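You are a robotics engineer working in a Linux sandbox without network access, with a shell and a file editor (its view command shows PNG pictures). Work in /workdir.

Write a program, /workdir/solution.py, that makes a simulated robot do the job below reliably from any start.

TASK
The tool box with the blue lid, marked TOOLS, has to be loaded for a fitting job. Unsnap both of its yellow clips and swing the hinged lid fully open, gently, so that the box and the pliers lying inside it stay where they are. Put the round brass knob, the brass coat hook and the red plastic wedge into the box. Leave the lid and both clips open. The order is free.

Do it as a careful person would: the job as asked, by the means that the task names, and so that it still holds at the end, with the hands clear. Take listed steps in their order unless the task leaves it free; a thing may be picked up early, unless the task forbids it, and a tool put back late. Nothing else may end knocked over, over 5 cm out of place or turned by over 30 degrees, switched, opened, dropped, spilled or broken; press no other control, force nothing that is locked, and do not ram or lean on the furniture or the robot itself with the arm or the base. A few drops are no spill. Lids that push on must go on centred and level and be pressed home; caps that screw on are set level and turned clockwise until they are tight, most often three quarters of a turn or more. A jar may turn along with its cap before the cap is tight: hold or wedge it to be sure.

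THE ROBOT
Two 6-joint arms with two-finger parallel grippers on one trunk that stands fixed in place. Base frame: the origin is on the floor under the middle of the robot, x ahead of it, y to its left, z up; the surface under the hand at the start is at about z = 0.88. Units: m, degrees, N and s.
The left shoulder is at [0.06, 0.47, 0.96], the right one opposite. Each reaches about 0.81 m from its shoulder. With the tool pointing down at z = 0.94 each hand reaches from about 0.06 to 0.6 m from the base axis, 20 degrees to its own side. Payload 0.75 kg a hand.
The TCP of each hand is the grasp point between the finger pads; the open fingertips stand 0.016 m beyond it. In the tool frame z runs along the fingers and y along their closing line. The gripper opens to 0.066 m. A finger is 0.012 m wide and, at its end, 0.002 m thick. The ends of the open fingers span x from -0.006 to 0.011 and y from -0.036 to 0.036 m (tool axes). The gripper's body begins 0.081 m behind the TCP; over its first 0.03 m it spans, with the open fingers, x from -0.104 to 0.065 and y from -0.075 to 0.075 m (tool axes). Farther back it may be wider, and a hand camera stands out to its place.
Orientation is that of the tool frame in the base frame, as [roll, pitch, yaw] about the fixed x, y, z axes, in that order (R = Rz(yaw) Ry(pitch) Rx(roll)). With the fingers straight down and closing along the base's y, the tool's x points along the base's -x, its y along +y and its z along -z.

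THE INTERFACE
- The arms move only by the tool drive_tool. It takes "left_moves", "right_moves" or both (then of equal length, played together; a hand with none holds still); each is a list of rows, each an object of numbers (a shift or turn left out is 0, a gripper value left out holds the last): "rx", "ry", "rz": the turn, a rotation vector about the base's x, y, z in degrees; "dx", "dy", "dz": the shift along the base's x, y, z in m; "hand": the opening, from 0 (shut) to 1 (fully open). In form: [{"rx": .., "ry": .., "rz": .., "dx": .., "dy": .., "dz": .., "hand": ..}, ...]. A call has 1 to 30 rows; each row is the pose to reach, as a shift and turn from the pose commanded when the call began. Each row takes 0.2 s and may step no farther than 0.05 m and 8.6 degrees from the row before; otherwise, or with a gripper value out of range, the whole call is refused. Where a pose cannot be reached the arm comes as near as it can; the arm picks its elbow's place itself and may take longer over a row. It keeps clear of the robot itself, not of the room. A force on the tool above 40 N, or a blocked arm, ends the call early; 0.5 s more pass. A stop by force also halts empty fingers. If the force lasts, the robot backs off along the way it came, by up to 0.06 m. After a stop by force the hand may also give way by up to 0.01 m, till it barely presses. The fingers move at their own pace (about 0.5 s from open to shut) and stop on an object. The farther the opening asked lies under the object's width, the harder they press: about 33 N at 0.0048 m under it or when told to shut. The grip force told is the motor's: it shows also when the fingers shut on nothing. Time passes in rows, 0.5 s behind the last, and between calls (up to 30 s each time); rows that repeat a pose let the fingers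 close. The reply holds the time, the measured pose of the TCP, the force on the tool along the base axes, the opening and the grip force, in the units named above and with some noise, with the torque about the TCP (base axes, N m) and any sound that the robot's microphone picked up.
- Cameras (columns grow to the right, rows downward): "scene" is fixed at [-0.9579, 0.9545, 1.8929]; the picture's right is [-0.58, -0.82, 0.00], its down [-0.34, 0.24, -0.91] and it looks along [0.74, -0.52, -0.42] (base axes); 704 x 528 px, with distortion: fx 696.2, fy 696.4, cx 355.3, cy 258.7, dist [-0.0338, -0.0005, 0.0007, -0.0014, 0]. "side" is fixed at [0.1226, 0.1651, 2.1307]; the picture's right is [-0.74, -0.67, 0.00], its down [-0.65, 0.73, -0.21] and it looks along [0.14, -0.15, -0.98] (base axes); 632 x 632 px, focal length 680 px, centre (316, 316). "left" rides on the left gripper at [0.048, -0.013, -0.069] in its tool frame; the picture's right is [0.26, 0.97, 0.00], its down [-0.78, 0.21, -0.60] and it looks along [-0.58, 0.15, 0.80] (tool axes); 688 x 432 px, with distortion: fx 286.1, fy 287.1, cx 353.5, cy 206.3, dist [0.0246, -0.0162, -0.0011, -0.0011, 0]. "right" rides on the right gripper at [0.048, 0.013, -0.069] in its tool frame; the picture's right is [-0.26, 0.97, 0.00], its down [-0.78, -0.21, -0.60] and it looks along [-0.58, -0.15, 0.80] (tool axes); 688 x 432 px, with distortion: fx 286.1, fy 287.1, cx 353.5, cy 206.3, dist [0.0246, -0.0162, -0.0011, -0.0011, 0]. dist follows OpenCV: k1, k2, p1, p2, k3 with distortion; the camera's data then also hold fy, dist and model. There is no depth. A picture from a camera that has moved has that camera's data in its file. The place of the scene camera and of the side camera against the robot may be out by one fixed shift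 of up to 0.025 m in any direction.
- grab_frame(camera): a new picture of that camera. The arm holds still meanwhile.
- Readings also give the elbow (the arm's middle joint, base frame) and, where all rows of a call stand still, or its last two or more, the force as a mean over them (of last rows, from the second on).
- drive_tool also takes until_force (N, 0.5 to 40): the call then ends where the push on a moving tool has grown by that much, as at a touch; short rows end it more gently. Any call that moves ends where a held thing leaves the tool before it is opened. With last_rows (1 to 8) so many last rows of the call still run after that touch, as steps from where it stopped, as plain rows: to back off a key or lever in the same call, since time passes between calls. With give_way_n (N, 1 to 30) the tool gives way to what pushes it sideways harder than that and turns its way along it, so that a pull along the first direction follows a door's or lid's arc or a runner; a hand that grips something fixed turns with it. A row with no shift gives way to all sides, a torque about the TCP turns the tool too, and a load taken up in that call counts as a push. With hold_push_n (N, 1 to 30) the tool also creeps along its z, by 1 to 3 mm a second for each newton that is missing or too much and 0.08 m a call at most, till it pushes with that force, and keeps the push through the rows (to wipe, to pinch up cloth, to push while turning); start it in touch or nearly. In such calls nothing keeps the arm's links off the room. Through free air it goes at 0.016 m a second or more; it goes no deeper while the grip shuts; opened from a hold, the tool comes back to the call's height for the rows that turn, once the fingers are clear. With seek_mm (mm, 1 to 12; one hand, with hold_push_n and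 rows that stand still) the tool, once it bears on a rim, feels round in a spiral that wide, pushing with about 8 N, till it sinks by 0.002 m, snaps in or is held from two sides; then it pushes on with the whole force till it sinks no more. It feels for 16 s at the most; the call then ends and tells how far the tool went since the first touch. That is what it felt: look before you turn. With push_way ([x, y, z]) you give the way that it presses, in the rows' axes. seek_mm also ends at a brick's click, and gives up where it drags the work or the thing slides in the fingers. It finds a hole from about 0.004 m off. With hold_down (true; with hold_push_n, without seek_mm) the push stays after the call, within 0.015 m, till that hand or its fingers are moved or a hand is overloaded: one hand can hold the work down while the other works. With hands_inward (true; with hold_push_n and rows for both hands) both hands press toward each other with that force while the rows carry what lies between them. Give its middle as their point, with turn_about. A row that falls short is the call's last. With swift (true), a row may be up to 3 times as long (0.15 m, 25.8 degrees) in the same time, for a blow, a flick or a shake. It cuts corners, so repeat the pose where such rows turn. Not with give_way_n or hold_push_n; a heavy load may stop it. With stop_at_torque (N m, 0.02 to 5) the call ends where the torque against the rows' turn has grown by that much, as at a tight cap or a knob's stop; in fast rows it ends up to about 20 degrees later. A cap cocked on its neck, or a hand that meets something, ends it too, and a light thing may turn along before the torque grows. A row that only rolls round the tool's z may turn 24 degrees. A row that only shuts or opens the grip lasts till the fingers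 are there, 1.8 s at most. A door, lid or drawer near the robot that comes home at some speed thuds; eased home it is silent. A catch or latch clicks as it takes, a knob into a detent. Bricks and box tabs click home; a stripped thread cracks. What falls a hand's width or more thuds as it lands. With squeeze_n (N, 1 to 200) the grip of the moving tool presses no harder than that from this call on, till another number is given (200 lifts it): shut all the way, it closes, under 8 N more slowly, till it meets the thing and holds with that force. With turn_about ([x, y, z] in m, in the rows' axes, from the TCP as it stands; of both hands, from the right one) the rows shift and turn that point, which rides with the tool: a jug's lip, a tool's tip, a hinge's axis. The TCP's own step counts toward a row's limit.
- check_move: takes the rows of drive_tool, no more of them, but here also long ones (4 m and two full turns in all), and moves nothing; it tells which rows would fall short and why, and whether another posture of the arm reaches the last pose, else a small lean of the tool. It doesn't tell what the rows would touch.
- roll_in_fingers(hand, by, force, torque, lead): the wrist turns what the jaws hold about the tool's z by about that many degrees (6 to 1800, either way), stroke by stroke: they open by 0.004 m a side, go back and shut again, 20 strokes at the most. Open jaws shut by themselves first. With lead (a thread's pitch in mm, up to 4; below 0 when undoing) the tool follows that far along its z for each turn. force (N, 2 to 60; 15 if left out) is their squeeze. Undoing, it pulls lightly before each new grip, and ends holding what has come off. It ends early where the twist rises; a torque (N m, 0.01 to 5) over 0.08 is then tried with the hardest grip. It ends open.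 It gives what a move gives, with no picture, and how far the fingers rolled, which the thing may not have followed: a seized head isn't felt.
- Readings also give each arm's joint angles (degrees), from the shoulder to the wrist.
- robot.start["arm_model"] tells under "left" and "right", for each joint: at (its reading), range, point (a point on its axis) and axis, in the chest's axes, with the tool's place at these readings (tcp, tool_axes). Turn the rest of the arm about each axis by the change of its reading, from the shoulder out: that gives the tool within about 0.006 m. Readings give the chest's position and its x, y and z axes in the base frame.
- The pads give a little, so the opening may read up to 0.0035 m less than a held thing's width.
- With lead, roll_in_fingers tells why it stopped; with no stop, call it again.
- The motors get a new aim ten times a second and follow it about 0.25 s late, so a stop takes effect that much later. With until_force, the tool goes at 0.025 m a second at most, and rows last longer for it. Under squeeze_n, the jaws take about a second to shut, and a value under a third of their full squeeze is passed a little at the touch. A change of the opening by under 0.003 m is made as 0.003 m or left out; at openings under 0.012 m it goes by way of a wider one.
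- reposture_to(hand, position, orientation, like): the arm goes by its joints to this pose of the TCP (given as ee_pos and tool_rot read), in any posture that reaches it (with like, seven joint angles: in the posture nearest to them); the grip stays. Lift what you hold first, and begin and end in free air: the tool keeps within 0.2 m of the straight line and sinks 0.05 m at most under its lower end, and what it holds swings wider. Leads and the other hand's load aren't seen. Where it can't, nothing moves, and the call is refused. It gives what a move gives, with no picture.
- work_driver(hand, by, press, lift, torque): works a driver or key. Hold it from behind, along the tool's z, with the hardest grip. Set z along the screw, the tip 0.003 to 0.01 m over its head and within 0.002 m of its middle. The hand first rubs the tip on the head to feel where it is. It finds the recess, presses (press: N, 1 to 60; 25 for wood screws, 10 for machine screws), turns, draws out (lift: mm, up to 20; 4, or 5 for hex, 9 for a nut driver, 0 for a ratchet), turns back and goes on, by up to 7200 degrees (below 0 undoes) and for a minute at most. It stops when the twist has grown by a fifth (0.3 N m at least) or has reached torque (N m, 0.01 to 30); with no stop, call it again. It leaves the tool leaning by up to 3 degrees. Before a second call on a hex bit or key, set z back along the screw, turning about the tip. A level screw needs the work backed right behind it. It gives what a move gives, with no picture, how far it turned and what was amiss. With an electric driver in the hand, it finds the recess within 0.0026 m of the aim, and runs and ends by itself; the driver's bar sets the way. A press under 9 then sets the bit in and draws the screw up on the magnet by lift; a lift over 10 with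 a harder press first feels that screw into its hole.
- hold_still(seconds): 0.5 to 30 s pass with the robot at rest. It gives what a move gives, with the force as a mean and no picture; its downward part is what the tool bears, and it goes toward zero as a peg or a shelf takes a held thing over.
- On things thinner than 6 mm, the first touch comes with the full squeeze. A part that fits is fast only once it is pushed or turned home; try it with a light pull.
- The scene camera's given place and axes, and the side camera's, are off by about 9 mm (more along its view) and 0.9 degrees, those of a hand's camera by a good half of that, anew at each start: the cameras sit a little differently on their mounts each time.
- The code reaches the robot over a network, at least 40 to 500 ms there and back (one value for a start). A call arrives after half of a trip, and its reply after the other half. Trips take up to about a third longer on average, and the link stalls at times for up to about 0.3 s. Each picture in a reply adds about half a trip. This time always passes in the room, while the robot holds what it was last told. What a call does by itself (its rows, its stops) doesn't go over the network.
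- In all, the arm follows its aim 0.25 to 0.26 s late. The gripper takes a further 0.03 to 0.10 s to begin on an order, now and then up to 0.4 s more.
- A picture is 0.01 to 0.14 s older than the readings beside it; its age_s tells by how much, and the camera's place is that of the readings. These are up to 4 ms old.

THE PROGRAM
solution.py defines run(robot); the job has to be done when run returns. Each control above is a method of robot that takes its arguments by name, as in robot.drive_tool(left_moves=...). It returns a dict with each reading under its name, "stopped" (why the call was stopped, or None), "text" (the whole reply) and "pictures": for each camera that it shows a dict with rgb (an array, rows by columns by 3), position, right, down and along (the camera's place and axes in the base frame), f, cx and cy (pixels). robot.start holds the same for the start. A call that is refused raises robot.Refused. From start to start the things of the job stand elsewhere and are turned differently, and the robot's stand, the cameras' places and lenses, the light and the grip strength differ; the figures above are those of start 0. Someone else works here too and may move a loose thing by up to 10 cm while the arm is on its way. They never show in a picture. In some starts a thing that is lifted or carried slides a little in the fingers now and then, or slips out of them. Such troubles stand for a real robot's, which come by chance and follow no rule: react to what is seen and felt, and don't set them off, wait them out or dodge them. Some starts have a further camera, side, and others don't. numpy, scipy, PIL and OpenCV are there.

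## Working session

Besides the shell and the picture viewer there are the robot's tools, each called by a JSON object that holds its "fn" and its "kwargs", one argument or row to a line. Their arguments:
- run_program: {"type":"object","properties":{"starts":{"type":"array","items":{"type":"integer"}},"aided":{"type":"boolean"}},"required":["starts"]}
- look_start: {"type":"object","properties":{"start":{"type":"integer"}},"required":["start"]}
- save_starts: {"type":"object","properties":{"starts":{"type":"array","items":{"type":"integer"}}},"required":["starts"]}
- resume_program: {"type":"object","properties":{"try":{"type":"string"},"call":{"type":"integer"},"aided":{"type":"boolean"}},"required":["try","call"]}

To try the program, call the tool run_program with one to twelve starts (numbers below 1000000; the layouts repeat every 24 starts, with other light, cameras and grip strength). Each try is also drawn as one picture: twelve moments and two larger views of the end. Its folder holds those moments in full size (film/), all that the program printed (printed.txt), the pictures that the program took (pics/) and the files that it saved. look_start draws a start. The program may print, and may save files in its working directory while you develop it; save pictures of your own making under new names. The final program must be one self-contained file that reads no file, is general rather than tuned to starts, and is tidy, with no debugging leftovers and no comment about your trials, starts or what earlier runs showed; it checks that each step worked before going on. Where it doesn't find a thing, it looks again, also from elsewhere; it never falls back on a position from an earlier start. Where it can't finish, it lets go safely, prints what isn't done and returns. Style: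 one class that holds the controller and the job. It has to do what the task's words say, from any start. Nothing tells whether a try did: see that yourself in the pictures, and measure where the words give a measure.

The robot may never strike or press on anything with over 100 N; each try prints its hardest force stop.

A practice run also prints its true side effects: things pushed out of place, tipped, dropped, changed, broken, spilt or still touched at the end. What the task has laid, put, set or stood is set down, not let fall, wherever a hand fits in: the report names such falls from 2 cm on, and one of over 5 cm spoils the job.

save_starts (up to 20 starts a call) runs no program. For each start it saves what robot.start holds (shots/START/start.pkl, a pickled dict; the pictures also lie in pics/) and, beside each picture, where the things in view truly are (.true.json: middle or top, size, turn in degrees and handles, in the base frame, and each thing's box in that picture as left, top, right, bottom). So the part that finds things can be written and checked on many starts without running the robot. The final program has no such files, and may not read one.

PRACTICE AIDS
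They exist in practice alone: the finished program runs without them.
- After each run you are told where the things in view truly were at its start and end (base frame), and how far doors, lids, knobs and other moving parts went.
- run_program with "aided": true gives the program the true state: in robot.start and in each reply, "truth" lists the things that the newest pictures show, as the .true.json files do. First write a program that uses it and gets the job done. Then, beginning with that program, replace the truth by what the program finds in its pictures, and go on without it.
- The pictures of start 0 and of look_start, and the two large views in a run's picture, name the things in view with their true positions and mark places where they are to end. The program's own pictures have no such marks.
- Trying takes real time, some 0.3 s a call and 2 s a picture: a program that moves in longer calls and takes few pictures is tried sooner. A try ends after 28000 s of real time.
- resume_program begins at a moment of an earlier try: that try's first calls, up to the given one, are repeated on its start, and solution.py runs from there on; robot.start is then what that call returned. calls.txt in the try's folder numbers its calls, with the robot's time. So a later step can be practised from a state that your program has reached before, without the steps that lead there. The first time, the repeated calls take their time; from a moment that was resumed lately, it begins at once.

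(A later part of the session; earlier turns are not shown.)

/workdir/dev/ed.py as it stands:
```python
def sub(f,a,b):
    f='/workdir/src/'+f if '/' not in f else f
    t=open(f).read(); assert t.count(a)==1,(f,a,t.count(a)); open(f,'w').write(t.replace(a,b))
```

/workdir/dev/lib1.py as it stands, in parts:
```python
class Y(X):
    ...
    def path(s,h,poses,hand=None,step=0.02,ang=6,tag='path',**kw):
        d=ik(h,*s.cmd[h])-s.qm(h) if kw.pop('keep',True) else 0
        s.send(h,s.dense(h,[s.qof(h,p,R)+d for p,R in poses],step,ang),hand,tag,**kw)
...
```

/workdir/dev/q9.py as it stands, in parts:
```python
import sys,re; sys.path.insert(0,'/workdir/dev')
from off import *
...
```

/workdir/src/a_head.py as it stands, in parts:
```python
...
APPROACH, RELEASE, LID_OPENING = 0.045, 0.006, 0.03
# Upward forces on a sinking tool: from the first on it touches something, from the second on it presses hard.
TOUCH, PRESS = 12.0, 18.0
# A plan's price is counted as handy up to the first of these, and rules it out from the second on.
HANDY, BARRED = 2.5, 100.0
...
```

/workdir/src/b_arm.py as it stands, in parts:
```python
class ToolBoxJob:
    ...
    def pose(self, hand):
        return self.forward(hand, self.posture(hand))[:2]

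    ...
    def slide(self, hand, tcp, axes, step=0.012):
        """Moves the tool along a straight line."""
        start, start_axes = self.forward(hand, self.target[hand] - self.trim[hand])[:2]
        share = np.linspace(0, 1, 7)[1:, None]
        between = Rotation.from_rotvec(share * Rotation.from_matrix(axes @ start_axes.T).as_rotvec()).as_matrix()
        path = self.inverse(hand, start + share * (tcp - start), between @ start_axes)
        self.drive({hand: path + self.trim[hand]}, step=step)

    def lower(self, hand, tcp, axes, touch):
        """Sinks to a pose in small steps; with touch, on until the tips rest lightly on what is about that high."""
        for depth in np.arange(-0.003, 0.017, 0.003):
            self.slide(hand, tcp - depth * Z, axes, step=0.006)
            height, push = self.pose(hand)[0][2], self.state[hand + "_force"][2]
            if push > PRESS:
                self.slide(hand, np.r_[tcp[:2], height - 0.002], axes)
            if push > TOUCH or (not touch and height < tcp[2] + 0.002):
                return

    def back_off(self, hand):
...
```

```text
truly, at the start (base frame, m): tool box left latch middle [0.291, -0.018, 1.006], turned to 0.0 degrees (shut 0.0, open 90.0); tool box right latch middle [0.291, -0.258, 1.006], turned to 0.0 degrees (shut 0.0, open 90.0); tool box lid middle [0.408, -0.138, 1.048], turned to -0.0 degrees (shut 0.0, open 100.0); cabinet knob middle [0.268, -0.396, 0.892], turned -60.0 degrees; tool box middle [0.41, -0.138, 0.96], turned -90.0 degrees; coat hook middle [0.452, 0.236, 0.887], turned -51.0 degrees; levelling wedge middle [0.536, -0.571, 0.887], turned -173.0 degrees; screw cup middle [0.37, 0.422, 0.92], turned -90.0 degrees; parts cup middle [0.37, -0.61, 0.92], turned -90.0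 degrees; medium door bumper middle [0.619, 0.316, 1.26], turned -100.0 degrees; small wire connector drawer middle [0.667, 0.428, 1.202], slid to 0.0 (shut 0.0, open 0.111); tiny wire connector drawer middle [0.667, 0.524, 1.202], slid to 0.0 (shut 0.0, open 0.111); large angle bracket drawer middle [0.667, -0.432, 1.1], slid to 0.0 (shut 0.0, open 0.111); small metric fluted dowel drawer middle [0.667, 0.428, 1.1], slid to 0.0 (shut 0.0, open 0.111); tiny metric fluted dowel drawer middle [0.667, 0.524, 1.1], slid to 0.0 (shut 0.0, open 0.111); small metric wire connector drawer middle [0.667, -0.528, 1.1], slid to 0.0 (shut 0.0, open 0.111)
truly, at the end (base frame, m): tool box left latch middle [0.29, -0.014, 1.0], turned to 90.0 degrees (shut 0.0, open 90.0); tool box right latch middle [0.29, -0.266, 1.0], turned to 90.0 degrees (shut 0.0, open 90.0); tool box lid middle [0.539, -0.139, 1.143], turned to 100.0 degrees (shut 0.0, open 100.0); cabinet knob middle [0.401, -0.011, 0.897], turned -13.0 degrees; tool box middle [0.409, -0.139, 0.96], turned -90.0 degrees; coat hook middle [0.459, -0.016, 0.892], turned 64.0 degrees; levelling wedge middle [0.447, -0.262, 0.892], turned 70.0 degrees; pliers middle [0.401, -0.141, 0.893], turned -90.0 degrees; screw cup middle [0.37, 0.422, 0.92], turned -90.0 degrees; parts cup middle [0.37, -0.61, 0.92], turned -90.0 degrees; medium door bumper middle [0.619, 0.316, 1.26], turned -100.0 degrees; small wire connector drawer middle [0.667, 0.428, 1.202], slid to 0.0 (shut 0.0, open 0.111); small metric fluted dowel drawer middle [0.667, 0.428, 1.1], slid to 0.0 (shut 0.0, open 0.111); tiny wire connector drawer middle [0.667, 0.524, 1.202], slid to 0.0 (shut 0.0, open 0.111); tiny metric fluted dowel drawer middle [0.667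, 0.524, 1.1], slid to 0.0 (shut 0.0, open 0.111); large angle bracket drawer middle [0.667, -0.432, 1.1], slid to 0.0 (shut 0.0, open 0.111)
truly, parts that move: tool box left latch turns from 0 (shut) to 90 (open) degrees: 0 at the start, 0 to 90 on the way, 90 at the end; tool box right latch turns from 0 (shut) to 90 (open) degrees: 0 at the start, 0 to 90 on the way, 90 at the end; tool box lid turns from 0 (shut) to 100 (open) degrees: -0 at the start, -0 to 100 on the way, 100 at the end; small wire connector drawer slides from 0 (shut) to 111 (open) mm: 0 at the start, 0 to 0 on the way, 0 at the end; tiny wire connector drawer slides from 0 (shut) to 111 (open) mm: 0 at the start, 0 to 0 on the way, 0 at the end; large angle bracket drawer slides from 0 (shut) to 111 (open) mm: 0 at the start, 0 to 0 on the way, 0 at the end; small metric fluted dowel drawer slides from 0 (shut) to 111 (open) mm: 0 at the start, 0 to 0 on the way, 0 at the end; tiny metric fluted dowel drawer slides from 0 (shut) to 111 (open) mm: 0 at the start, 0 to 0 on the way, 0 at the end
The box is open and loaded.

start 1221: the program ran to its end; ended at 417 s after 181 calls; force stops 0; side effects: none; picture: runs/038_start1221/film.png
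truly, at the start (base frame, m): tool box left latch middle [0.291, 0.217, 1.006], turned to 0.0 degrees (shut 0.0, open 90.0); tool box right latch middle [0.291, -0.023, 1.006], turned to 0.0 degrees (shut 0.0, open 90.0); tool box lid middle [0.408, 0.097, 1.048], turned to -0.0 degrees (shut 0.0, open 100.0); cabinet knob middle [0.41, -0.226, 0.892], turned 78.0 degrees; tool box middle [0.41, 0.097, 0.96], turned -90.0 degrees; coat hook middle [0.363, 0.393, 0.887], turned 177.0 degrees; levelling wedge middle [0.549, -0.295, 0.887], turned -10.0 degrees; parts cup middle [0.37, -0.51, 0.92], turned -90.0 degrees; screw cup middle [0.37, 0.657, 0.92], turned -90.0 degrees; medium door bumper middle [0.619, 0.416, 1.26], turned -100.0 degrees; medium inch hex nut middle [0.622, 0.433, 1.325], turned 94.0 degrees; large angle bracket middle [0.633, -0.351, 1.102], turned -172.0 degrees; large angle bracket middle [0.635, -0.315, 1.102], turned 9.0 degrees; medium wire connector drawer middle [0.667, 0.432, 1.202], slid to 0.0 (shut 0.0, open 0.111); medium metric fluted dowel drawer middle [0.667, 0.432, 1.1], slid to -0.0 (shut 0.0, open 0.111); small metric wire connector drawer middle [0.667, -0.428, 1.1], slid to 0.0 (shut 0.0, open 0.111)
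truly, at the end (base frame, m): tool box left latch middle [0.29, 0.223, 1.0], turned to 90.0 degrees (shut 0.0, open 90.0); tool box right latch middle [0.29, -0.029, 1.0], turned to 90.0 degrees (shut 0.0, open 90.0); tool box lid middle [0.539, 0.097, 1.143], turned to 100.0 degrees (shut 0.0, open 100.0); cabinet knob middle [0.465, 0.049, 0.897], turned 61.0 degrees; tool box middle [0.409, 0.097, 0.96], turned -90.0 degrees; coat hook middle [0.411, 0.234, 0.892], turned -91.0 degrees; levelling wedge middle [0.458, -0.03, 0.892], turned -83.0 degrees; pliers middle [0.401, 0.096, 0.893], turned -90.0 degrees; parts cup middle [0.37, -0.51, 0.92], turned -90.0 degrees; screw cup middle [0.37, 0.657, 0.92], turned -90.0 degrees; medium door bumper middle [0.619, 0.416, 1.26], turned -100.0 degrees; large angle bracket middle [0.635, -0.315, 1.102], turned 9.0 degrees; large angle bracket middle [0.633, -0.351, 1.102], turned -172.0 degrees; medium inch hex nut middle [0.622, 0.433, 1.325], turned 94.0 degrees; medium wire connector drawer middle [0.667, 0.432, 1.202], slid to 0.0 (shut 0.0, open 0.111); small metric wire connector drawer middle [0.667, -0.428, 1.1], slid to 0.0 (shut 0.0, open 0.111)
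truly, parts that move: tool box left latch turns from 0 (shut) to 90 (open) degrees: 0 at the start, 0 to 90 on the way, 90 at the end; tool box right latch turns from 0 (shut) to 90 (open) degrees: 0 at the start, 0 to 90 on the way, 90 at the end; tool box lid turns from 0 (shut) to 100 (open) degrees: -0 at the start, -0 to 100 on the way, 100 at the end; medium wire connector drawer slides from 0 (shut) to 111 (open) mm: 0 at the start, 0 to 0 on the way, 0 at the end; medium metric fluted dowel drawer slides from 0 (shut) to 111 (open) mm: -0 at the start, -0 to -0 on the way, -0 at the end; small metric wire connector drawer slides from 0 (shut) to 111 (open) mm: 0 at the start, 0 to 0 on the way, 0 at the end; small wire connector drawer slides from 0 (shut) to 111 (open) mm: 0 at the start, 0 to 0 on the way, 0 at the end; small door bumper drawer slides from 0 (shut) to 111 (open) mm: -0 at the start, -0 to -0 on the way, -0 at the end
The box is open and loaded.

start 1223: the program ran to its end; ended at 380 s after 198 calls; force stops 1, the hardest at 50 N; side effects: none; picture: runs/038_start1223/film.png
truly, at the start (base frame, m): tool box left latch middle [0.291, 0.203, 1.006], turned to 0.0 degrees (shut 0.0, open 90.0); tool box right latch middle [0.291, -0.037, 1.006], turned to 0.0 degrees (shut 0.0, open 90.0); tool box lid middle [0.408, 0.083, 1.048], turned to -0.0 degrees (shut 0.0, open 100.0); cabinet knob middle [0.326, -0.223, 0.892], turned 89.0 degrees; tool box middle [0.41, 0.083, 0.96], turned -90.0 degrees; coat hook middle [0.313, 0.414, 0.887], turned 87.0 degrees; levelling wedge middle [0.455, -0.371, 0.887], turned 87.0 degrees; parts cup middle [0.37, -0.51, 0.92], turned -90.0 degrees; screw cup middle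 [0.37, 0.643, 0.92], turned -90.0 degrees; large angle bracket middle [0.635, -0.315, 1.102], turned 9.0 degrees; medium wire connector drawer middle [0.667, 0.432, 1.202], slid to 0.0 (shut 0.0, open 0.111); small metric wire connector drawer middle [0.667, -0.428, 1.1], slid to 0.0 (shut 0.0, open 0.111); medium metric fluted dowel drawer middle [0.667, 0.432, 1.1], slid to -0.0 (shut 0.0, open 0.111); small wire connector drawer middle [0.667, 0.528, 1.202], slid to 0.0 (shut 0.0, open 0.111); large metric wire connector drawer middle [0.667, -0.524, 1.1], slid to 0.0 (shut 0.0, open 0.111); small metric fluted dowel drawer middle [0.667, 0.528, 1.1], slid to 0.0 (shut 0.0, open 0.111)
truly, at the end (base frame, m): tool box left latch middle [0.289, 0.209, 1.0], turned to 90.0 degrees (shut 0.0, open 90.0); tool box right latch middle [0.29, -0.043, 1.0], turned to 90.0 degrees (shut 0.0, open 90.0); tool box lid middle [0.539, 0.084, 1.143], turned to 100.0 degrees (shut 0.0, open 100.0); cabinet knob middle [0.475, 0.053, 0.897], turned 10.0 degrees; tool box middle [0.408, 0.083, 0.96], turned -90.0 degrees; coat hook middle [0.406, 0.213, 0.892], turned -89.0 degrees; levelling wedge middle [0.462, -0.023, 0.892], turned 83.0 degrees; pliers middle [0.401, 0.082, 0.893], turned -90.0 degrees; parts cup middle [0.37, -0.51, 0.92], turned -90.0 degrees; screw cup middle [0.37, 0.643, 0.92], turned -90.0 degrees; medium wire connector drawer middle [0.667, 0.432, 1.202], slid to 0.0 (shut 0.0, open 0.111); medium metric fluted dowel drawer middle [0.667, 0.432, 1.1], slid to -0.0 (shut 0.0, open 0.111); small wire connector drawer middle [0.667, 0.528, 1.202], slid to 0.0 (shut 0.0, open 0.111); small metric fluted dowel drawer middle [0.667, 0.528, 1.1], slid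 to 0.0 (shut 0.0, open 0.111); large angle bracket middle [0.635, -0.315, 1.102], turned 9.0 degrees; small metric wire connector drawer middle [0.667, -0.428, 1.1], slid to 0.0 (shut 0.0, open 0.111)
truly, parts that move: tool box left latch turns from 0 (shut) to 90 (open) degrees: 0 at the start, 0 to 90 on the way, 90 at the end; tool box right latch turns from 0 (shut) to 90 (open) degrees: 0 at the start, 0 to 90 on the way, 90 at the end; tool box lid turns from 0 (shut) to 100 (open) degrees: -0 at the start, -0 to 100 on the way, 100 at the end; medium wire connector drawer slides from 0 (shut) to 111 (open) mm: 0 at the start, 0 to 0 on the way, 0 at the end; small metric wire connector drawer slides from 0 (shut) to 111 (open) mm: 0 at the start, 0 to 0 on the way, 0 at the end; medium metric fluted dowel drawer slides from 0 (shut) to 111 (open) mm: -0 at the start, -0 to -0 on the way, -0 at the end; small wire connector drawer slides from 0 (shut) to 111 (open) mm: 0 at the start, 0 to 0 on the way, 0 at the end; large metric wire connector drawer slides from 0 (shut) to 111 (open) mm: 0 at the start, 0 to 0 on the way, 0 at the end
Trying again, as a move was stopped in row 1 (left hand): the force on the tool passed its limit at 50 N (the readings are from after the stop); the commanded pose is now the measured one.
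The box is open and loaded.
```

```bash
cd /workdir; cp solution.py final_038.py; rm -rf src_038; cp -r src src_038; head -c 600 runs/038_start1223/calls.txt; echo ...; awk 'NR>=85 && NR<=198' runs/038_start1223/calls.txt | cut -c1-80 | awk '{printf "%s:%s:%s ", $1,$2,substr($4,1,1)}'; echo; ls runs/038_start1223/film runs/038_start1223/pics | head -80 | tr '\n' ' '
```

```text
1 0.1 s grab_frame
2 0.4 s grab_frame
3 6.2 s drive_tool
4 6.3 s grab_frame
5 6.5 s grab_frame
6 9.1 s drive_tool
7 9.2 s grab_frame
8 9.5 s grab_frame
9 12.2 s drive_tool
10 12.3 s grab_frame
11 12.6 s grab_frame
12 15.2 s drive_tool
13 15.3 s grab_frame
14 15.6 s grab_frame
15 19.0 s drive_tool
16 19.2 s grab_frame
17 19.4 s grab_frame
18 22.0 s drive_tool
19 22.1 s grab_frame
20 22.4 s grab_frame
21 24.5 s drive_tool
22 24.7 s grab_frame
23 24.9 s grab_frame
24 27.8 s drive_tool
25 28.0 s grab_frame
26 28.2 s grab_frame
27 32.6 s drive_tool
28 32.7 s grab_frame
29 33.0 s grab_frame
30 36.3 ...
85:143.8:d 86:145.8:d 87:146.9:d 88:149.2:d 89:149.3:g 90:153.5:d 91:153.7:g 92:158.9:d 93:161.1:d 94:161.3:g 95:180.2:d 96:181.0:d 97:181.9:d 98:182.0:g 99:183.4:d 100:184.2:d 101:185.1:d 102:185.9:d 103:186.1:g 104:187.6:d 105:188.5:d 106:189.3:d 107:190.2:d 108:191.8:d 109:193.6:d 110:197.7:d 111:200.6:d 112:202.1:d 113:202.9:d 114:204.6:d 115:205.6:d 116:209.4:d 117:210.4:d 118:210.6:g 119:213.5:d 120:213.6:g 121:230.5:d 122:231.4:d 123:232.2:d 124:233.1:d 125:233.2:g 126:234.6:d 127:235.4:d 128:235.6:g 129:237.0:d 130:237.8:d 131:239.5:d 132:241.1:d 133:246.4:d 134:249.5:d 135:250.9:d 136:251.8:d 137:253.2:d 138:255.5:d 139:259.7:d 140:260.7:d 141:260.9:g 142:264.8:d 143:266.4:d 144:266.6:g 145:285.8:d 146:286.6:d 147:287.5:d 148:287.6:g 149:289.0:d 150:289.9:d 151:290.7:d 152:291.6:d 153:291.8:g 154:293.3:d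 155:294.2:d 156:295.1:d 157:295.9:d 158:296.8:d 159:297.9:d 160:299.5:d 161:300.4:d 162:306.2:d 163:306.4:g 164:309.6:d 165:313.2:d 166:313.4:g 167:317.4:d 168:319.3:d 169:319.4:g 170:338.1:d 171:338.9:d 172:339.8:d 173:340.0:g 174:341.3:d 175:342.3:d 176:343.1:d 177:343.3:g 178:345.1:d 179:345.9:d 180:346.8:d 181:347.7:d 182:349.2:d 183:351.1:d 184:355.2:d 185:358.6:d 186:359.5:d 187:362.3:d 188:363.8:d 189:364.6:d 190:365.5:d 191:367.2:d 192:368.2:d 193:372.1:d 194:373.1:d 195:373.3:g 196:374.9:d 197:375.0:g 198:380.0:d 
runs/038_start1223/film: 00_0s.png 01_19s.png 02_47s.png 03_67s.png 04_86s.png 05_103s.png 06_132s.png 07_159s.png 08_201s.png 09_246s.png 10_338s.png 11_380s.png  runs/038_start1223/pics: 000_left.json 000_left.png 000_right.json 000_right.png 000_scene.json 000_scene.png 000_side.json 000_side.png 001_left.json 001_left.png 002_right.json 002_right.png 005_left.json 005_left.png 006_right.json 006_right.png 008_left.json 008_left.png 009_right.json 009_right.png 012_left.json 012_left.png 013_right.json 013_right.png 015_left.json 015_left.png 016_right.json 016_right.png 019_left.json 019_left.png 020_right.json 020_right.png 022_left.json 022_left.png 023_right.json 023_right.png 026_left.json 026_left.png 027_right.json 027_right.png 029_left.json 029_left.png 030_right.json 030_right.png 033_left.json 033_left.png 034_right.json 034_right.png 040_right.json 040_right.png 042_right.json 042_right.png 046_left.json 046_left.png 049_left.json 049_left.png 069_left.json 069_left.png 073_right.json 073_right.png 090_right.json 090_right.png 111_left.json 111_left.png 113_left.json 
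```

View /workdir/runs/038_start1223/film.png

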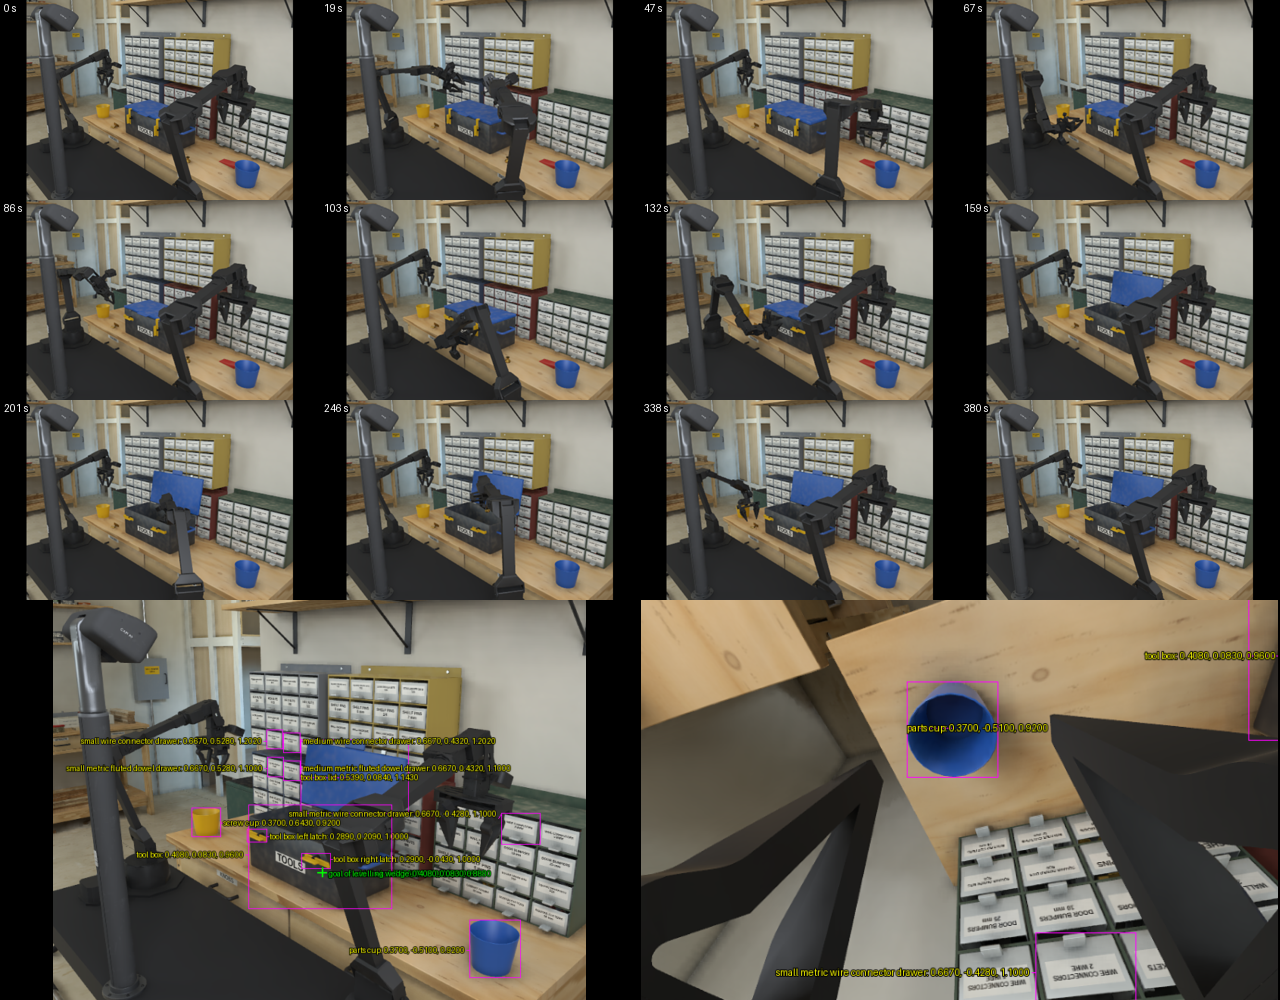

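```bash
cd /workdir; cat > solution.py <<'E'
def show(r):
    print(r["left_ee_pos"], r["left_force"], r["left_width"], r.get("stopped"))
def run(robot):
    show(robot.start)
    print(robot.start["left_joint angles"])
    show(robot.drive_tool(left_moves=[{"hand": 0.0}]))
E
```

```text
(no output)
```

{"fn": "resume_program", "kwargs": {
  "try": "038_start1223",
  "call": 157
}}

```text
start 1223: the program ran to its end; ended at 297 s after 1 calls; force stops 1, the hardest at 50 N; side effects: none; picture: runs/039_start1223/film.png
truly, at the start (base frame, m): tool box left latch middle [0.291, 0.203, 1.006], turned to 0.0 degrees (shut 0.0, open 90.0); tool box right latch middle [0.291, -0.037, 1.006], turned to 0.0 degrees (shut 0.0, open 90.0); tool box lid middle [0.408, 0.083, 1.048], turned to -0.0 degrees (shut 0.0, open 100.0); cabinet knob middle [0.326, -0.223, 0.892], turned 89.0 degrees; tool box middle [0.41, 0.083, 0.96], turned -90.0 degrees; coat hook middle [0.313, 0.414, 0.887], turned 87.0 degrees; levelling wedge middle [0.455, -0.371, 0.887], turned 87.0 degrees; parts cup middle [0.37, -0.51, 0.92], turned -90.0 degrees; screw cup middle [0.37, 0.643, 0.92], turned -90.0 degrees; large angle bracket middle [0.635, -0.315, 1.102], turned 9.0 degrees; medium wire connector drawer middle [0.667, 0.432, 1.202], slid to 0.0 (shut 0.0, open 0.111); small metric wire connector drawer middle [0.667, -0.428, 1.1], slid to 0.0 (shut 0.0, open 0.111); medium metric fluted dowel drawer middle [0.667, 0.432, 1.1], slid to -0.0 (shut 0.0, open 0.111); small wire connector drawer middle [0.667, 0.528, 1.202], slid to 0.0 (shut 0.0, open 0.111); large metric wire connector drawer middle [0.667, -0.524, 1.1], slid to 0.0 (shut 0.0, open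 0.111); small metric fluted dowel drawer middle [0.667, 0.528, 1.1], slid to 0.0 (shut 0.0, open 0.111)
truly, at the end (base frame, m): tool box left latch middle [0.289, 0.209, 1.0], turned to 90.0 degrees (shut 0.0, open 90.0); tool box right latch middle [0.29, -0.043, 1.0], turned to 90.0 degrees (shut 0.0, open 90.0); tool box lid middle [0.539, 0.084, 1.143], turned to 100.0 degrees (shut 0.0, open 100.0); cabinet knob middle [0.475, 0.053, 0.897], turned 10.0 degrees; tool box middle [0.408, 0.083, 0.96], turned -90.0 degrees; coat hook middle [0.309, 0.414, 0.887], turned 86.0 degrees; levelling wedge middle [0.462, -0.023, 0.892], turned 83.0 degrees; knobs drawer middle [0.454, 0.365, 0.762], slid to 0.0 (shut 0.0, open 0.281); screw cup middle [0.37, 0.643, 0.92], turned -90.0 degrees; parts cup middle [0.37, -0.51, 0.92], turned -90.0 degrees; medium joining biscuit drawer middle [0.667, 0.432, 0.902], slid to 0.0 (shut 0.0, open 0.111); large joining biscuit drawer middle [0.667, 0.336, 0.902], slid to 0.0 (shut 0.0, open 0.111); medium oak plug drawer middle [0.667, 0.432, 0.968], slid to 0.0 (shut 0.0, open 0.111); large angle bracket middle [0.635, -0.315, 1.102], turned 9.0 degrees; large oak plug drawer middle [0.667, 0.336, 0.968], slid to -0.0 (shut 0.0, open 0.111); small joining biscuit drawer middle [0.667, 0.528, 0.902], slid to 0.0 (shut 0.0, open 0.111)
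truly, parts that move: tool box left latch turns from 0 (shut) to 90 (open) degrees: 0 at the start, 0 to 90 on the way, 90 at the end; tool box right latch turns from 0 (shut) to 90 (open) degrees: 0 at the start, 0 to 90 on the way, 90 at the end; tool box lid turns from 0 (shut) to 100 (open) degrees: -0 at the start, -0 to 100 on the way, 100 at the end; medium wire connector drawer slides from 0 (shut) to 111 (open) mm: 0 at the start, 0 to 0 on the way, 0 at the end; small metric wire connector drawer slides from 0 (shut) to 111 (open) mm: 0 at the start, 0 to 0 on the way, 0 at the end; medium metric fluted dowel drawer slides from 0 (shut) to 111 (open) mm: -0 at the start, -0 to -0 on the way, -0 at the end; small wire connector drawer slides from 0 (shut) to 111 (open) mm: 0 at the start, 0 to 0 on the way, 0 at the end; large metric wire connector drawer slides from 0 (shut) to 111 (open) mm: 0 at the start, 0 to 0 on the way, 0 at the end
[0.3125, 0.4115, 0.8971] [-0.4, 3.1, 16.3] 0.0659 None
[-2.4, -9.8, 0.0, 137.0, 25.2, 54.6, 73.1]
[0.3105, 0.4109, 0.8967] [-1.1, -0.8, -0.4] 0.0532 stopped in row 1 (left hand): the force on the tool passed its limit at 50 N (the readings are from after the stop); the commanded pose is now the measured one
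```

```bash
cd /workdir; cp final_038.py solution.py
```

```text
(no output)
```

```bash
cd /workdir; cat > /tmp/e2.py <<'E'
import sys; sys.path.insert(0,'/workdir/dev')
from ed import sub
sub('a_head.py','''# Upward forces on a sinking tool: from the first on it touches something, from the second on it presses hard.
TOUCH, PRESS = 12.0, 18.0
''','''# The upward force, beyond what friction gives, from which a sinking tool counts as touching something.
TOUCH = 12.0
''')
sub('b_arm.py','''            height, push = self.pose(hand)[0][2], self.state[hand + "_force"][2]
            if push > PRESS:
                self.slide(hand, np.r_[tcp[:2], height - 0.002], axes)
            if push > TOUCH or (not touch and height < tcp[2] + 0.002):
                return
''','''            height = self.pose(hand)[0][2]
            if self.state[hand + "_force"][2] > TOUCH:
                self.slide(hand, np.r_[tcp[:2], height - 0.001], axes)
                return
            if not touch and height < tcp[2] + 0.002:
                return
''')
sub('a_head.py','''# The upward force, beyond what friction gives, from which a sinking tool counts as touching something.''','''# The upward force (N), more than friction alone gives, from which a sinking tool counts as touching something.''')
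E
python3 /tmp/e2.py; cat src/*.py dev/rec2.py > solution.py; python3 -m py_compile solution.py
```

```text
(no output)
```

{"fn": "run_program", "kwargs": {
  "starts": [1223,979,994],
  "aided": true
}}

```text
start 1223: the program ran to its end; ended at 322 s after 170 calls; force stops 0; side effects: none; picture: runs/040_start1223/film.png
truly, at the start (base frame, m): tool box left latch middle [0.291, 0.203, 1.006], turned to 0.0 degrees (shut 0.0, open 90.0); tool box right latch middle [0.291, -0.037, 1.006], turned to 0.0 degrees (shut 0.0, open 90.0); tool box lid middle [0.408, 0.083, 1.048], turned to -0.0 degrees (shut 0.0, open 100.0); cabinet knob middle [0.326, -0.223, 0.892], turned 89.0 degrees; tool box middle [0.41, 0.083, 0.96], turned -90.0 degrees; coat hook middle [0.313, 0.414, 0.887], turned 87.0 degrees; levelling wedge middle [0.455, -0.371, 0.887], turned 87.0 degrees; parts cup middle [0.37, -0.51, 0.92], turned -90.0 degrees; screw cup middle [0.37, 0.643, 0.92], turned -90.0 degrees; large angle bracket middle [0.635, -0.315, 1.102], turned 9.0 degrees; medium wire connector drawer middle [0.667, 0.432, 1.202], slid to 0.0 (shut 0.0, open 0.111); small metric wire connector drawer middle [0.667, -0.428, 1.1], slid to 0.0 (shut 0.0, open 0.111); medium metric fluted dowel drawer middle [0.667, 0.432, 1.1], slid to -0.0 (shut 0.0, open 0.111); small wire connector drawer middle [0.667, 0.528, 1.202], slid to 0.0 (shut 0.0, open 0.111); large metric wire connector drawer middle [0.667, -0.524, 1.1], slid to 0.0 (shut 0.0, open 0.111); small metric fluted dowel drawer middle [0.667, 0.528, 1.1], slid to 0.0 (shut 0.0, open 0.111)
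truly, at the end (base frame, m): tool box left latch middle [0.29, 0.214, 1.0], turned to 90.0 degrees (shut 0.0, open 90.0); tool box right latch middle [0.288, -0.038, 1.0], turned to 90.0 degrees (shut 0.0, open 90.0); tool box lid middle [0.538, 0.086, 1.143], turned to 100.0 degrees (shut 0.0, open 100.0); cabinet knob middle [0.472, 0.055, 0.897], turned -5.0 degrees; tool box middle [0.408, 0.087, 0.96], turned -90.0 degrees; coat hook middle [0.403, 0.215, 0.892], turned -92.0 degrees; levelling wedge middle [0.456, -0.025, 0.892], turned 87.0 degrees; pliers middle [0.4, 0.086, 0.893], turned -90.0 degrees; parts cup middle [0.37, -0.51, 0.92], turned -90.0 degrees; screw cup middle [0.37, 0.643, 0.92], turned -90.0 degrees; medium wire connector drawer middle [0.667, 0.432, 1.202], slid to 0.0 (shut 0.0, open 0.111); medium metric fluted dowel drawer middle [0.667, 0.432, 1.1], slid to -0.0 (shut 0.0, open 0.111); small wire connector drawer middle [0.667, 0.528, 1.202], slid to 0.0 (shut 0.0, open 0.111); small metric fluted dowel drawer middle [0.667, 0.528, 1.1], slid to 0.0 (shut 0.0, open 0.111); large angle bracket middle [0.635, -0.315, 1.102], turned 9.0 degrees; small metric wire connector drawer middle [0.667, -0.428, 1.1], slid to 0.0 (shut 0.0, open 0.111)
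truly, parts that move: tool box left latch turns from 0 (shut) to 90 (open) degrees: 0 at the start, 0 to 90 on the way, 90 at the end; tool box right latch turns from 0 (shut) to 90 (open) degrees: 0 at the start, 0 to 90 on the way, 90 at the end; tool box lid turns from 0 (shut) to 100 (open) degrees: -0 at the start, -0 to 100 on the way, 100 at the end; medium wire connector drawer slides from 0 (shut) to 111 (open) mm: 0 at the start, 0 to 0 on the way, 0 at the end; small metric wire connector drawer slides from 0 (shut) to 111 (open) mm: 0 at the start, 0 to 0 on the way, 0 at the end; medium metric fluted dowel drawer slides from 0 (shut) to 111 (open) mm: -0 at the start, -0 to -0 on the way, -0 at the end; small wire connector drawer slides from 0 (shut) to 111 (open) mm: 0 at the start, 0 to 0 on the way, 0 at the end; large metric wire connector drawer slides from 0 (shut) to 111 (open) mm: 0 at the start, 0 to 0 on the way, 0 at the end
The box is open and loaded.

start 979: the program ran to its end; ended at 1140 s after 628 calls; force stops 0; side effects: none; picture: runs/040_start979/film.png
truly, at the start (base frame, m): tool box left latch middle [0.341, -0.003, 1.006], turned to 0.0 degrees (shut 0.0, open 90.0); tool box right latch middle [0.341, -0.243, 1.006], turned to 0.0 degrees (shut 0.0, open 90.0); tool box lid middle [0.458, -0.123, 1.048], turned to -0.0 degrees (shut 0.0, open 100.0); cabinet knob middle [0.35, -0.401, 0.892], turned -140.0 degrees; tool box middle [0.46, -0.123, 0.96], turned -90.0 degrees; coat hook middle [0.451, 0.165, 0.887], turned -173.0 degrees; levelling wedge middle [0.487, -0.467, 0.887], turned -132.0 degrees; screw cup middle [0.42, 0.437, 0.92], turned -90.0 degrees; parts cup middle [0.42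, -0.61, 0.92], turned -90.0 degrees; small wire connector drawer middle [0.717, 0.428, 1.202], slid to 0.0 (shut 0.0, open 0.111); small metric fluted dowel drawer middle [0.717, 0.428, 1.1], slid to 0.0 (shut 0.0, open 0.111); tiny wire connector drawer middle [0.717, 0.524, 1.202], slid to 0.0 (shut 0.0, open 0.111); large angle bracket drawer middle [0.717, -0.432, 1.1], slid to 0.0 (shut 0.0, open 0.111); tiny metric fluted dowel drawer middle [0.717, 0.524, 1.1], slid to 0.0 (shut 0.0, open 0.111); small metric wire connector drawer middle [0.717, -0.528, 1.1], slid to 0.0 (shut 0.0, open 0.111); small door bumper drawer middle [0.717, 0.428, 1.268], slid to -0.0 (shut 0.0, open 0.111)
truly, at the end (base frame, m): tool box left latch middle [0.341, 0.001, 1.0], turned to 90.0 degrees (shut 0.0, open 90.0); tool box right latch middle [0.342, -0.251, 1.0], turned to 90.0 degrees (shut 0.0, open 90.0); tool box lid middle [0.591, -0.124, 1.143], turned to 100.0 degrees (shut 0.0, open 100.0); cabinet knob middle [0.468, -0.255, 0.897], turned 122.0 degrees; tool box middle [0.46, -0.125, 0.96], turned -90.0 degrees; coat hook middle [0.479, -0.141, 0.905], turned -83.0 degrees; levelling wedge middle [0.431, 0.003, 0.892], turned -147.0 degrees; pliers middle [0.453, -0.126, 0.893], turned -90.0 degrees; screw cup middle [0.42, 0.437, 0.92], turned -90.0 degrees; parts cup middle [0.42, -0.61, 0.92], turned -90.0 degrees; small wire connector drawer middle [0.717, 0.428, 1.202], slid to 0.0 (shut 0.0, open 0.111); tiny wire connector drawer middle [0.717, 0.524, 1.202], slid to 0.0 (shut 0.0, open 0.111); small metric fluted dowel drawer middle [0.717, 0.428, 1.1], slid to 0.0 (shut 0.0, open 0.111); tiny metric fluted dowel drawer middle [0.717, 0.524, 1.1], slid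 to 0.0 (shut 0.0, open 0.111); large angle bracket drawer middle [0.717, -0.432, 1.1], slid to 0.0 (shut 0.0, open 0.111); small metric wire connector drawer middle [0.717, -0.528, 1.1], slid to 0.0 (shut 0.0, open 0.111)
truly, parts that move: tool box left latch turns from 0 (shut) to 90 (open) degrees: 0 at the start, 0 to 90 on the way, 90 at the end; tool box right latch turns from 0 (shut) to 90 (open) degrees: 0 at the start, 0 to 90 on the way, 90 at the end; tool box lid turns from 0 (shut) to 100 (open) degrees: -0 at the start, -0 to 100 on the way, 100 at the end; small wire connector drawer slides from 0 (shut) to 111 (open) mm: 0 at the start, 0 to 0 on the way, 0 at the end; small metric fluted dowel drawer slides from 0 (shut) to 111 (open) mm: 0 at the start, 0 to 0 on the way, 0 at the end; tiny wire connector drawer slides from 0 (shut) to 111 (open) mm: 0 at the start, 0 to 0 on the way, 0 at the end; large angle bracket drawer slides from 0 (shut) to 111 (open) mm: 0 at the start, 0 to 0 on the way, 0 at the end; tiny metric fluted dowel drawer slides from 0 (shut) to 111 (open) mm: 0 at the start, 0 to 0 on the way, 0 at the end
Trying again, as a move was stopped in row 9 (right hand): the held thing left the tool; the commanded pose is now the measured one.
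Trouble with the coat hook: the coat hook was not found.
Trouble with the coat hook: the coat hook was not found.
Trouble with the coat hook: the coat hook was not found.
Not done: the coat hook.

start 994: the program ran to its end; ended at 425 s after 187 calls; force stops 0; side effects: none; picture: runs/040_start994/film.png
truly, at the start (base frame, m): tool box left latch middle [0.386, -0.08, 1.006], turned to 0.0 degrees (shut 0.0, open 90.0); tool box right latch middle [0.386, -0.32, 1.006], turned to 0.0 degrees (shut 0.0, open 90.0); tool box lid middle [0.503, -0.2, 1.048], turned to -0.0 degrees (shut 0.0, open 100.0); cabinet knob middle [0.441, -0.534, 0.892], turned -91.0 degrees; tool box middle [0.505, -0.2, 0.96], turned -90.0 degrees; coat hook middle [0.351, 0.111, 0.887], turned 25.0 degrees; levelling wedge middle [0.592, -0.609, 0.887], turned 78.0 degrees; screw cup middle [0.465, 0.36, 0.92], turned -90.0 degrees; parts cup middle [0.42, -0.76, 0.92], turned -90.0 degrees; large shelf pin middle [0.665, -0.346, 1.324], turned 97.0 degrees; small angle bracket drawer middle [0.717, -0.486, 1.1], slid to 0.0 (shut 0.0, open 0.111); tiny wire connector drawer middle [0.717, 0.374, 1.202], slid to 0.0 (shut 0.0, open 0.111); tiny metric fluted dowel drawer middle [0.717, 0.374, 1.1], slid to 0.0 (shut 0.0, open 0.111); small metric wall anchor drawer middle [0.717, -0.486, 1.034], slid to -0.0 (shut 0.0, open 0.111); large angle bracket drawer middle [0.717, -0.582, 1.1], slid to 0.0 (shut 0.0, open 0.111); large inch fluted dowel drawer middle [0.717, -0.344, 1.202], slid to -0.0 (shut 0.0, open 0.111)
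truly, at the end (base frame, m): tool box left latch middle [0.386, -0.074, 1.0], turned to 90.0 degrees (shut 0.0, open 90.0); tool box right latch middle [0.386, -0.326, 1.0], turned to 90.0 degrees (shut 0.0, open 90.0); tool box lid middle [0.618, -0.201, 1.146], turned to 90.3 degrees (shut 0.0, open 100.0); cabinet knob middle [0.559, -0.239, 0.897], turned -35.0 degrees; tool box middle [0.505, -0.2, 0.96], turned -90.0 degrees; coat hook middle [0.502, -0.063, 0.892], turned 90.0 degrees; levelling wedge middle [0.541, -0.324, 0.892], turned 66.0 degrees; screw cup middle [0.465, 0.36, 0.92], turned -90.0 degrees; parts cup middle [0.42, -0.76, 0.92], turned -90.0 degrees; large shelf pin middle [0.665, -0.346, 1.324], turned 97.0 degrees; small angle bracket drawer middle [0.717, -0.486, 1.1], slid to 0.0 (shut 0.0, open 0.111); small metric wall anchor drawer middle [0.717, -0.486, 1.034], slid to -0.0 (shut 0.0, open 0.111); large angle bracket drawer middle [0.717, -0.582, 1.1], slid to 0.0 (shut 0.0, open 0.111); tiny wire connector drawer middle [0.717, 0.374, 1.202], slid to 0.0 (shut 0.0, open 0.111); large inch fluted dowel drawer middle [0.717, -0.344, 1.202], slid to -0.0 (shut 0.0, open 0.111); medium wall anchor middle [0.666, -0.25, 1.259], turned 88.0 degrees
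truly, parts that move: tool box left latch turns from 0 (shut) to 90 (open) degrees: 0 at the start, 0 to 90 on the way, 90 at the end; tool box right latch turns from 0 (shut) to 90 (open) degrees: 0 at the start, 0 to 90 on the way, 90 at the end; tool box lid turns from 0 (shut) to 100 (open) degrees: -0 at the start, -0 to 90.3 on the way, 90.3 at the end; small angle bracket drawer slides from 0 (shut) to 111 (open) mm: 0 at the start, 0 to 0 on the way, 0 at the end; tiny wire connector drawer slides from 0 (shut) to 111 (open) mm: 0 at the start, 0 to 0 on the way, 0 at the end; tiny metric fluted dowel drawer slides from 0 (shut) to 111 (open) mm: 0 at the start, 0 to 0 on the way, 0 at the end; small metric wall anchor drawer slides from 0 (shut) to 111 (open) mm: -0 at the start, -0 to -0 on the way, -0 at the end; large angle bracket drawer slides from 0 (shut) to 111 (open) mm: 0 at the start, 0 to 0 on the way, 0 at the end
The box is open and loaded.
```

```bash
cd /workdir; cat src/*.py > solution.py; for d in runs/040_start*; do echo == $d; grep -E " mv . take| take \[|stopped in" $d/log.txt | sed -E 's/ +/ /g; s/ box \[.*//; s/\[.stops so far.*//; s/ q \[.*//' | cut -c1-135 | awk '/take \[./ && !/ mv /{if($0 !~ /knob/)for(i=(n>3?n-3:0);i<n;i++)print b[i]; print; n=0; next}{b[n++]=$0}'; done
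```

```text
== runs/040_start1223
 192.3 mv r take [ 0.456 -0.3765 0.8945] err [ 0.3 -0.2 3.5] F [3.4, 2.1, 13.0] w 0.065
 193.3 mv r take [ 0.456 -0.3765 0.8945] err [ 0.3 -0.2 1. ] F [3.9, 1.3, 2.9] w 0.0648
 194.9 mv r take [ 0.4567 -0.3766 0.8946] err [ 1. -0.3 1.1] F [0.5, 0.2, 0.4] w 0.0409
 194.9 take ['wedge']
 242.5 take ['knob']
 292.6 mv l take [0.3066 0.4129 0.8948] err [0.6 0.7 0.7] F [0.7, 4.0, 13.1] w 0.0659
 293.7 mv l take [0.3066 0.4129 0.8947] err [0.6 0.7 0.9] F [-0.1, 4.0, 16.3] w 0.0659
 295.2 mv l take [0.3053 0.412 0.8944] err [-0.7 -0.2 0.5] F [-8.4, 3.3, 13.1] w 0.0452
 295.2 take ['coat hook']
== runs/040_start979
 206.2 mv l take [0.4542 0.1745 0.9064] err [-0.3 -2.4 14.9] F [2.2, 0.9, 10.8] w 0.0
 207.1 mv l take [0.4545 0.1736 0.9064] err [-0. -3.3 17.9] F [1.8, 2.2, 14.6] w 0.0
 208.4 mv l take [0.4524 0.1762 0.9072] err [-2.1 -0.7 1.8] F [-2.1, 0.2, -7.7] w 0.0
 208.4 take ['coat hook']
 263.4 mv r take [0.3357 0.124 0.898 ] err [-0.1 -0.2 6.1] F [0.5, 22.3, 12.5] w 0.0661
 264.5 mv r take [0.3357 0.124 0.8982] err [-0.2 -0.2 1.3] F [4.8, 23.9, -1.4] w 0.0657
 266.1 mv r take [0.3356 0.1239 0.8983] err [-0.2 -0.3 1.3] F [-2.0, -11.5, 0.3] w 0.0457
 266.1 take ['coat hook']
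1057.4 mv r take [ 0.4906 -0.4583 0.8966] err [-0.8 -0.8 5.3] F [6.8, -1.9, 16.5] w 0.0661
1058.5 mv r take [ 0.4901 -0.4583 0.8969] err [-1.3 -0.8 1.3] F [-8.0, 0.7, -6.3] w 0.0661
1060.1 mv r take [ 0.4908 -0.4578 0.8973] err [-0.6 -0.3 1.7] F [-1.1, 0.1, 0.3] w 0.0409
1060.1 take ['wedge']
1111.7 take ['knob']
== runs/040_start994
 232.5 mv r take [0.3416 0.1037 0.8944] err [-0.1 -0.1 9.9] F [0.2, 14.6, 17.1] w 0.0659
 234.0 mv r take [0.3407 0.1049 0.8961] err [-1. 1.1 2.7] F [-5.1, -17.7, -4.3] w 0.0659
 235.7 mv r take [0.3414 0.105 0.8971] err [-0.3 1.2 3.7] F [-2.8, -8.3, 0.3] w 0.0452
 235.7 take ['coat hook']
 297.0 mv r take [ 0.5823 -0.6222 0.9091] err [ 2.2 -0.2 8.2] F [2.5, -2.4, 11.3] w 0.0
 298.0 mv r take [ 0.5827 -0.6223 0.909 ] err [ 2.6 -0.2 11.1] F [2.8, -2.3, 13.4] w 0.0
 299.4 mv r take [ 0.5814 -0.6219 0.9098] err [1.3 0.1 1.8] F [-6.5, 2.3, -5.8] w 0.0
 299.4 take ['wedge']
 346.6 mv r take [ 0.5209 -0.6452 0.8999] err [-0.5 -0.2 8.6] F [8.0, -1.1, 16.3] w 0.0659
 347.9 mv r take [ 0.5216 -0.6453 0.9021] err [ 0.2 -0.3 3.2] F [-10.6, 2.8, -5.9] w 0.0657
 349.6 mv r take [ 0.5219 -0.6455 0.903 ] err [ 0.5 -0.5 4.1] F [-9.8, 2.5, 0.6] w 0.041
 349.6 take ['wedge']
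 401.7 take ['knob']
```

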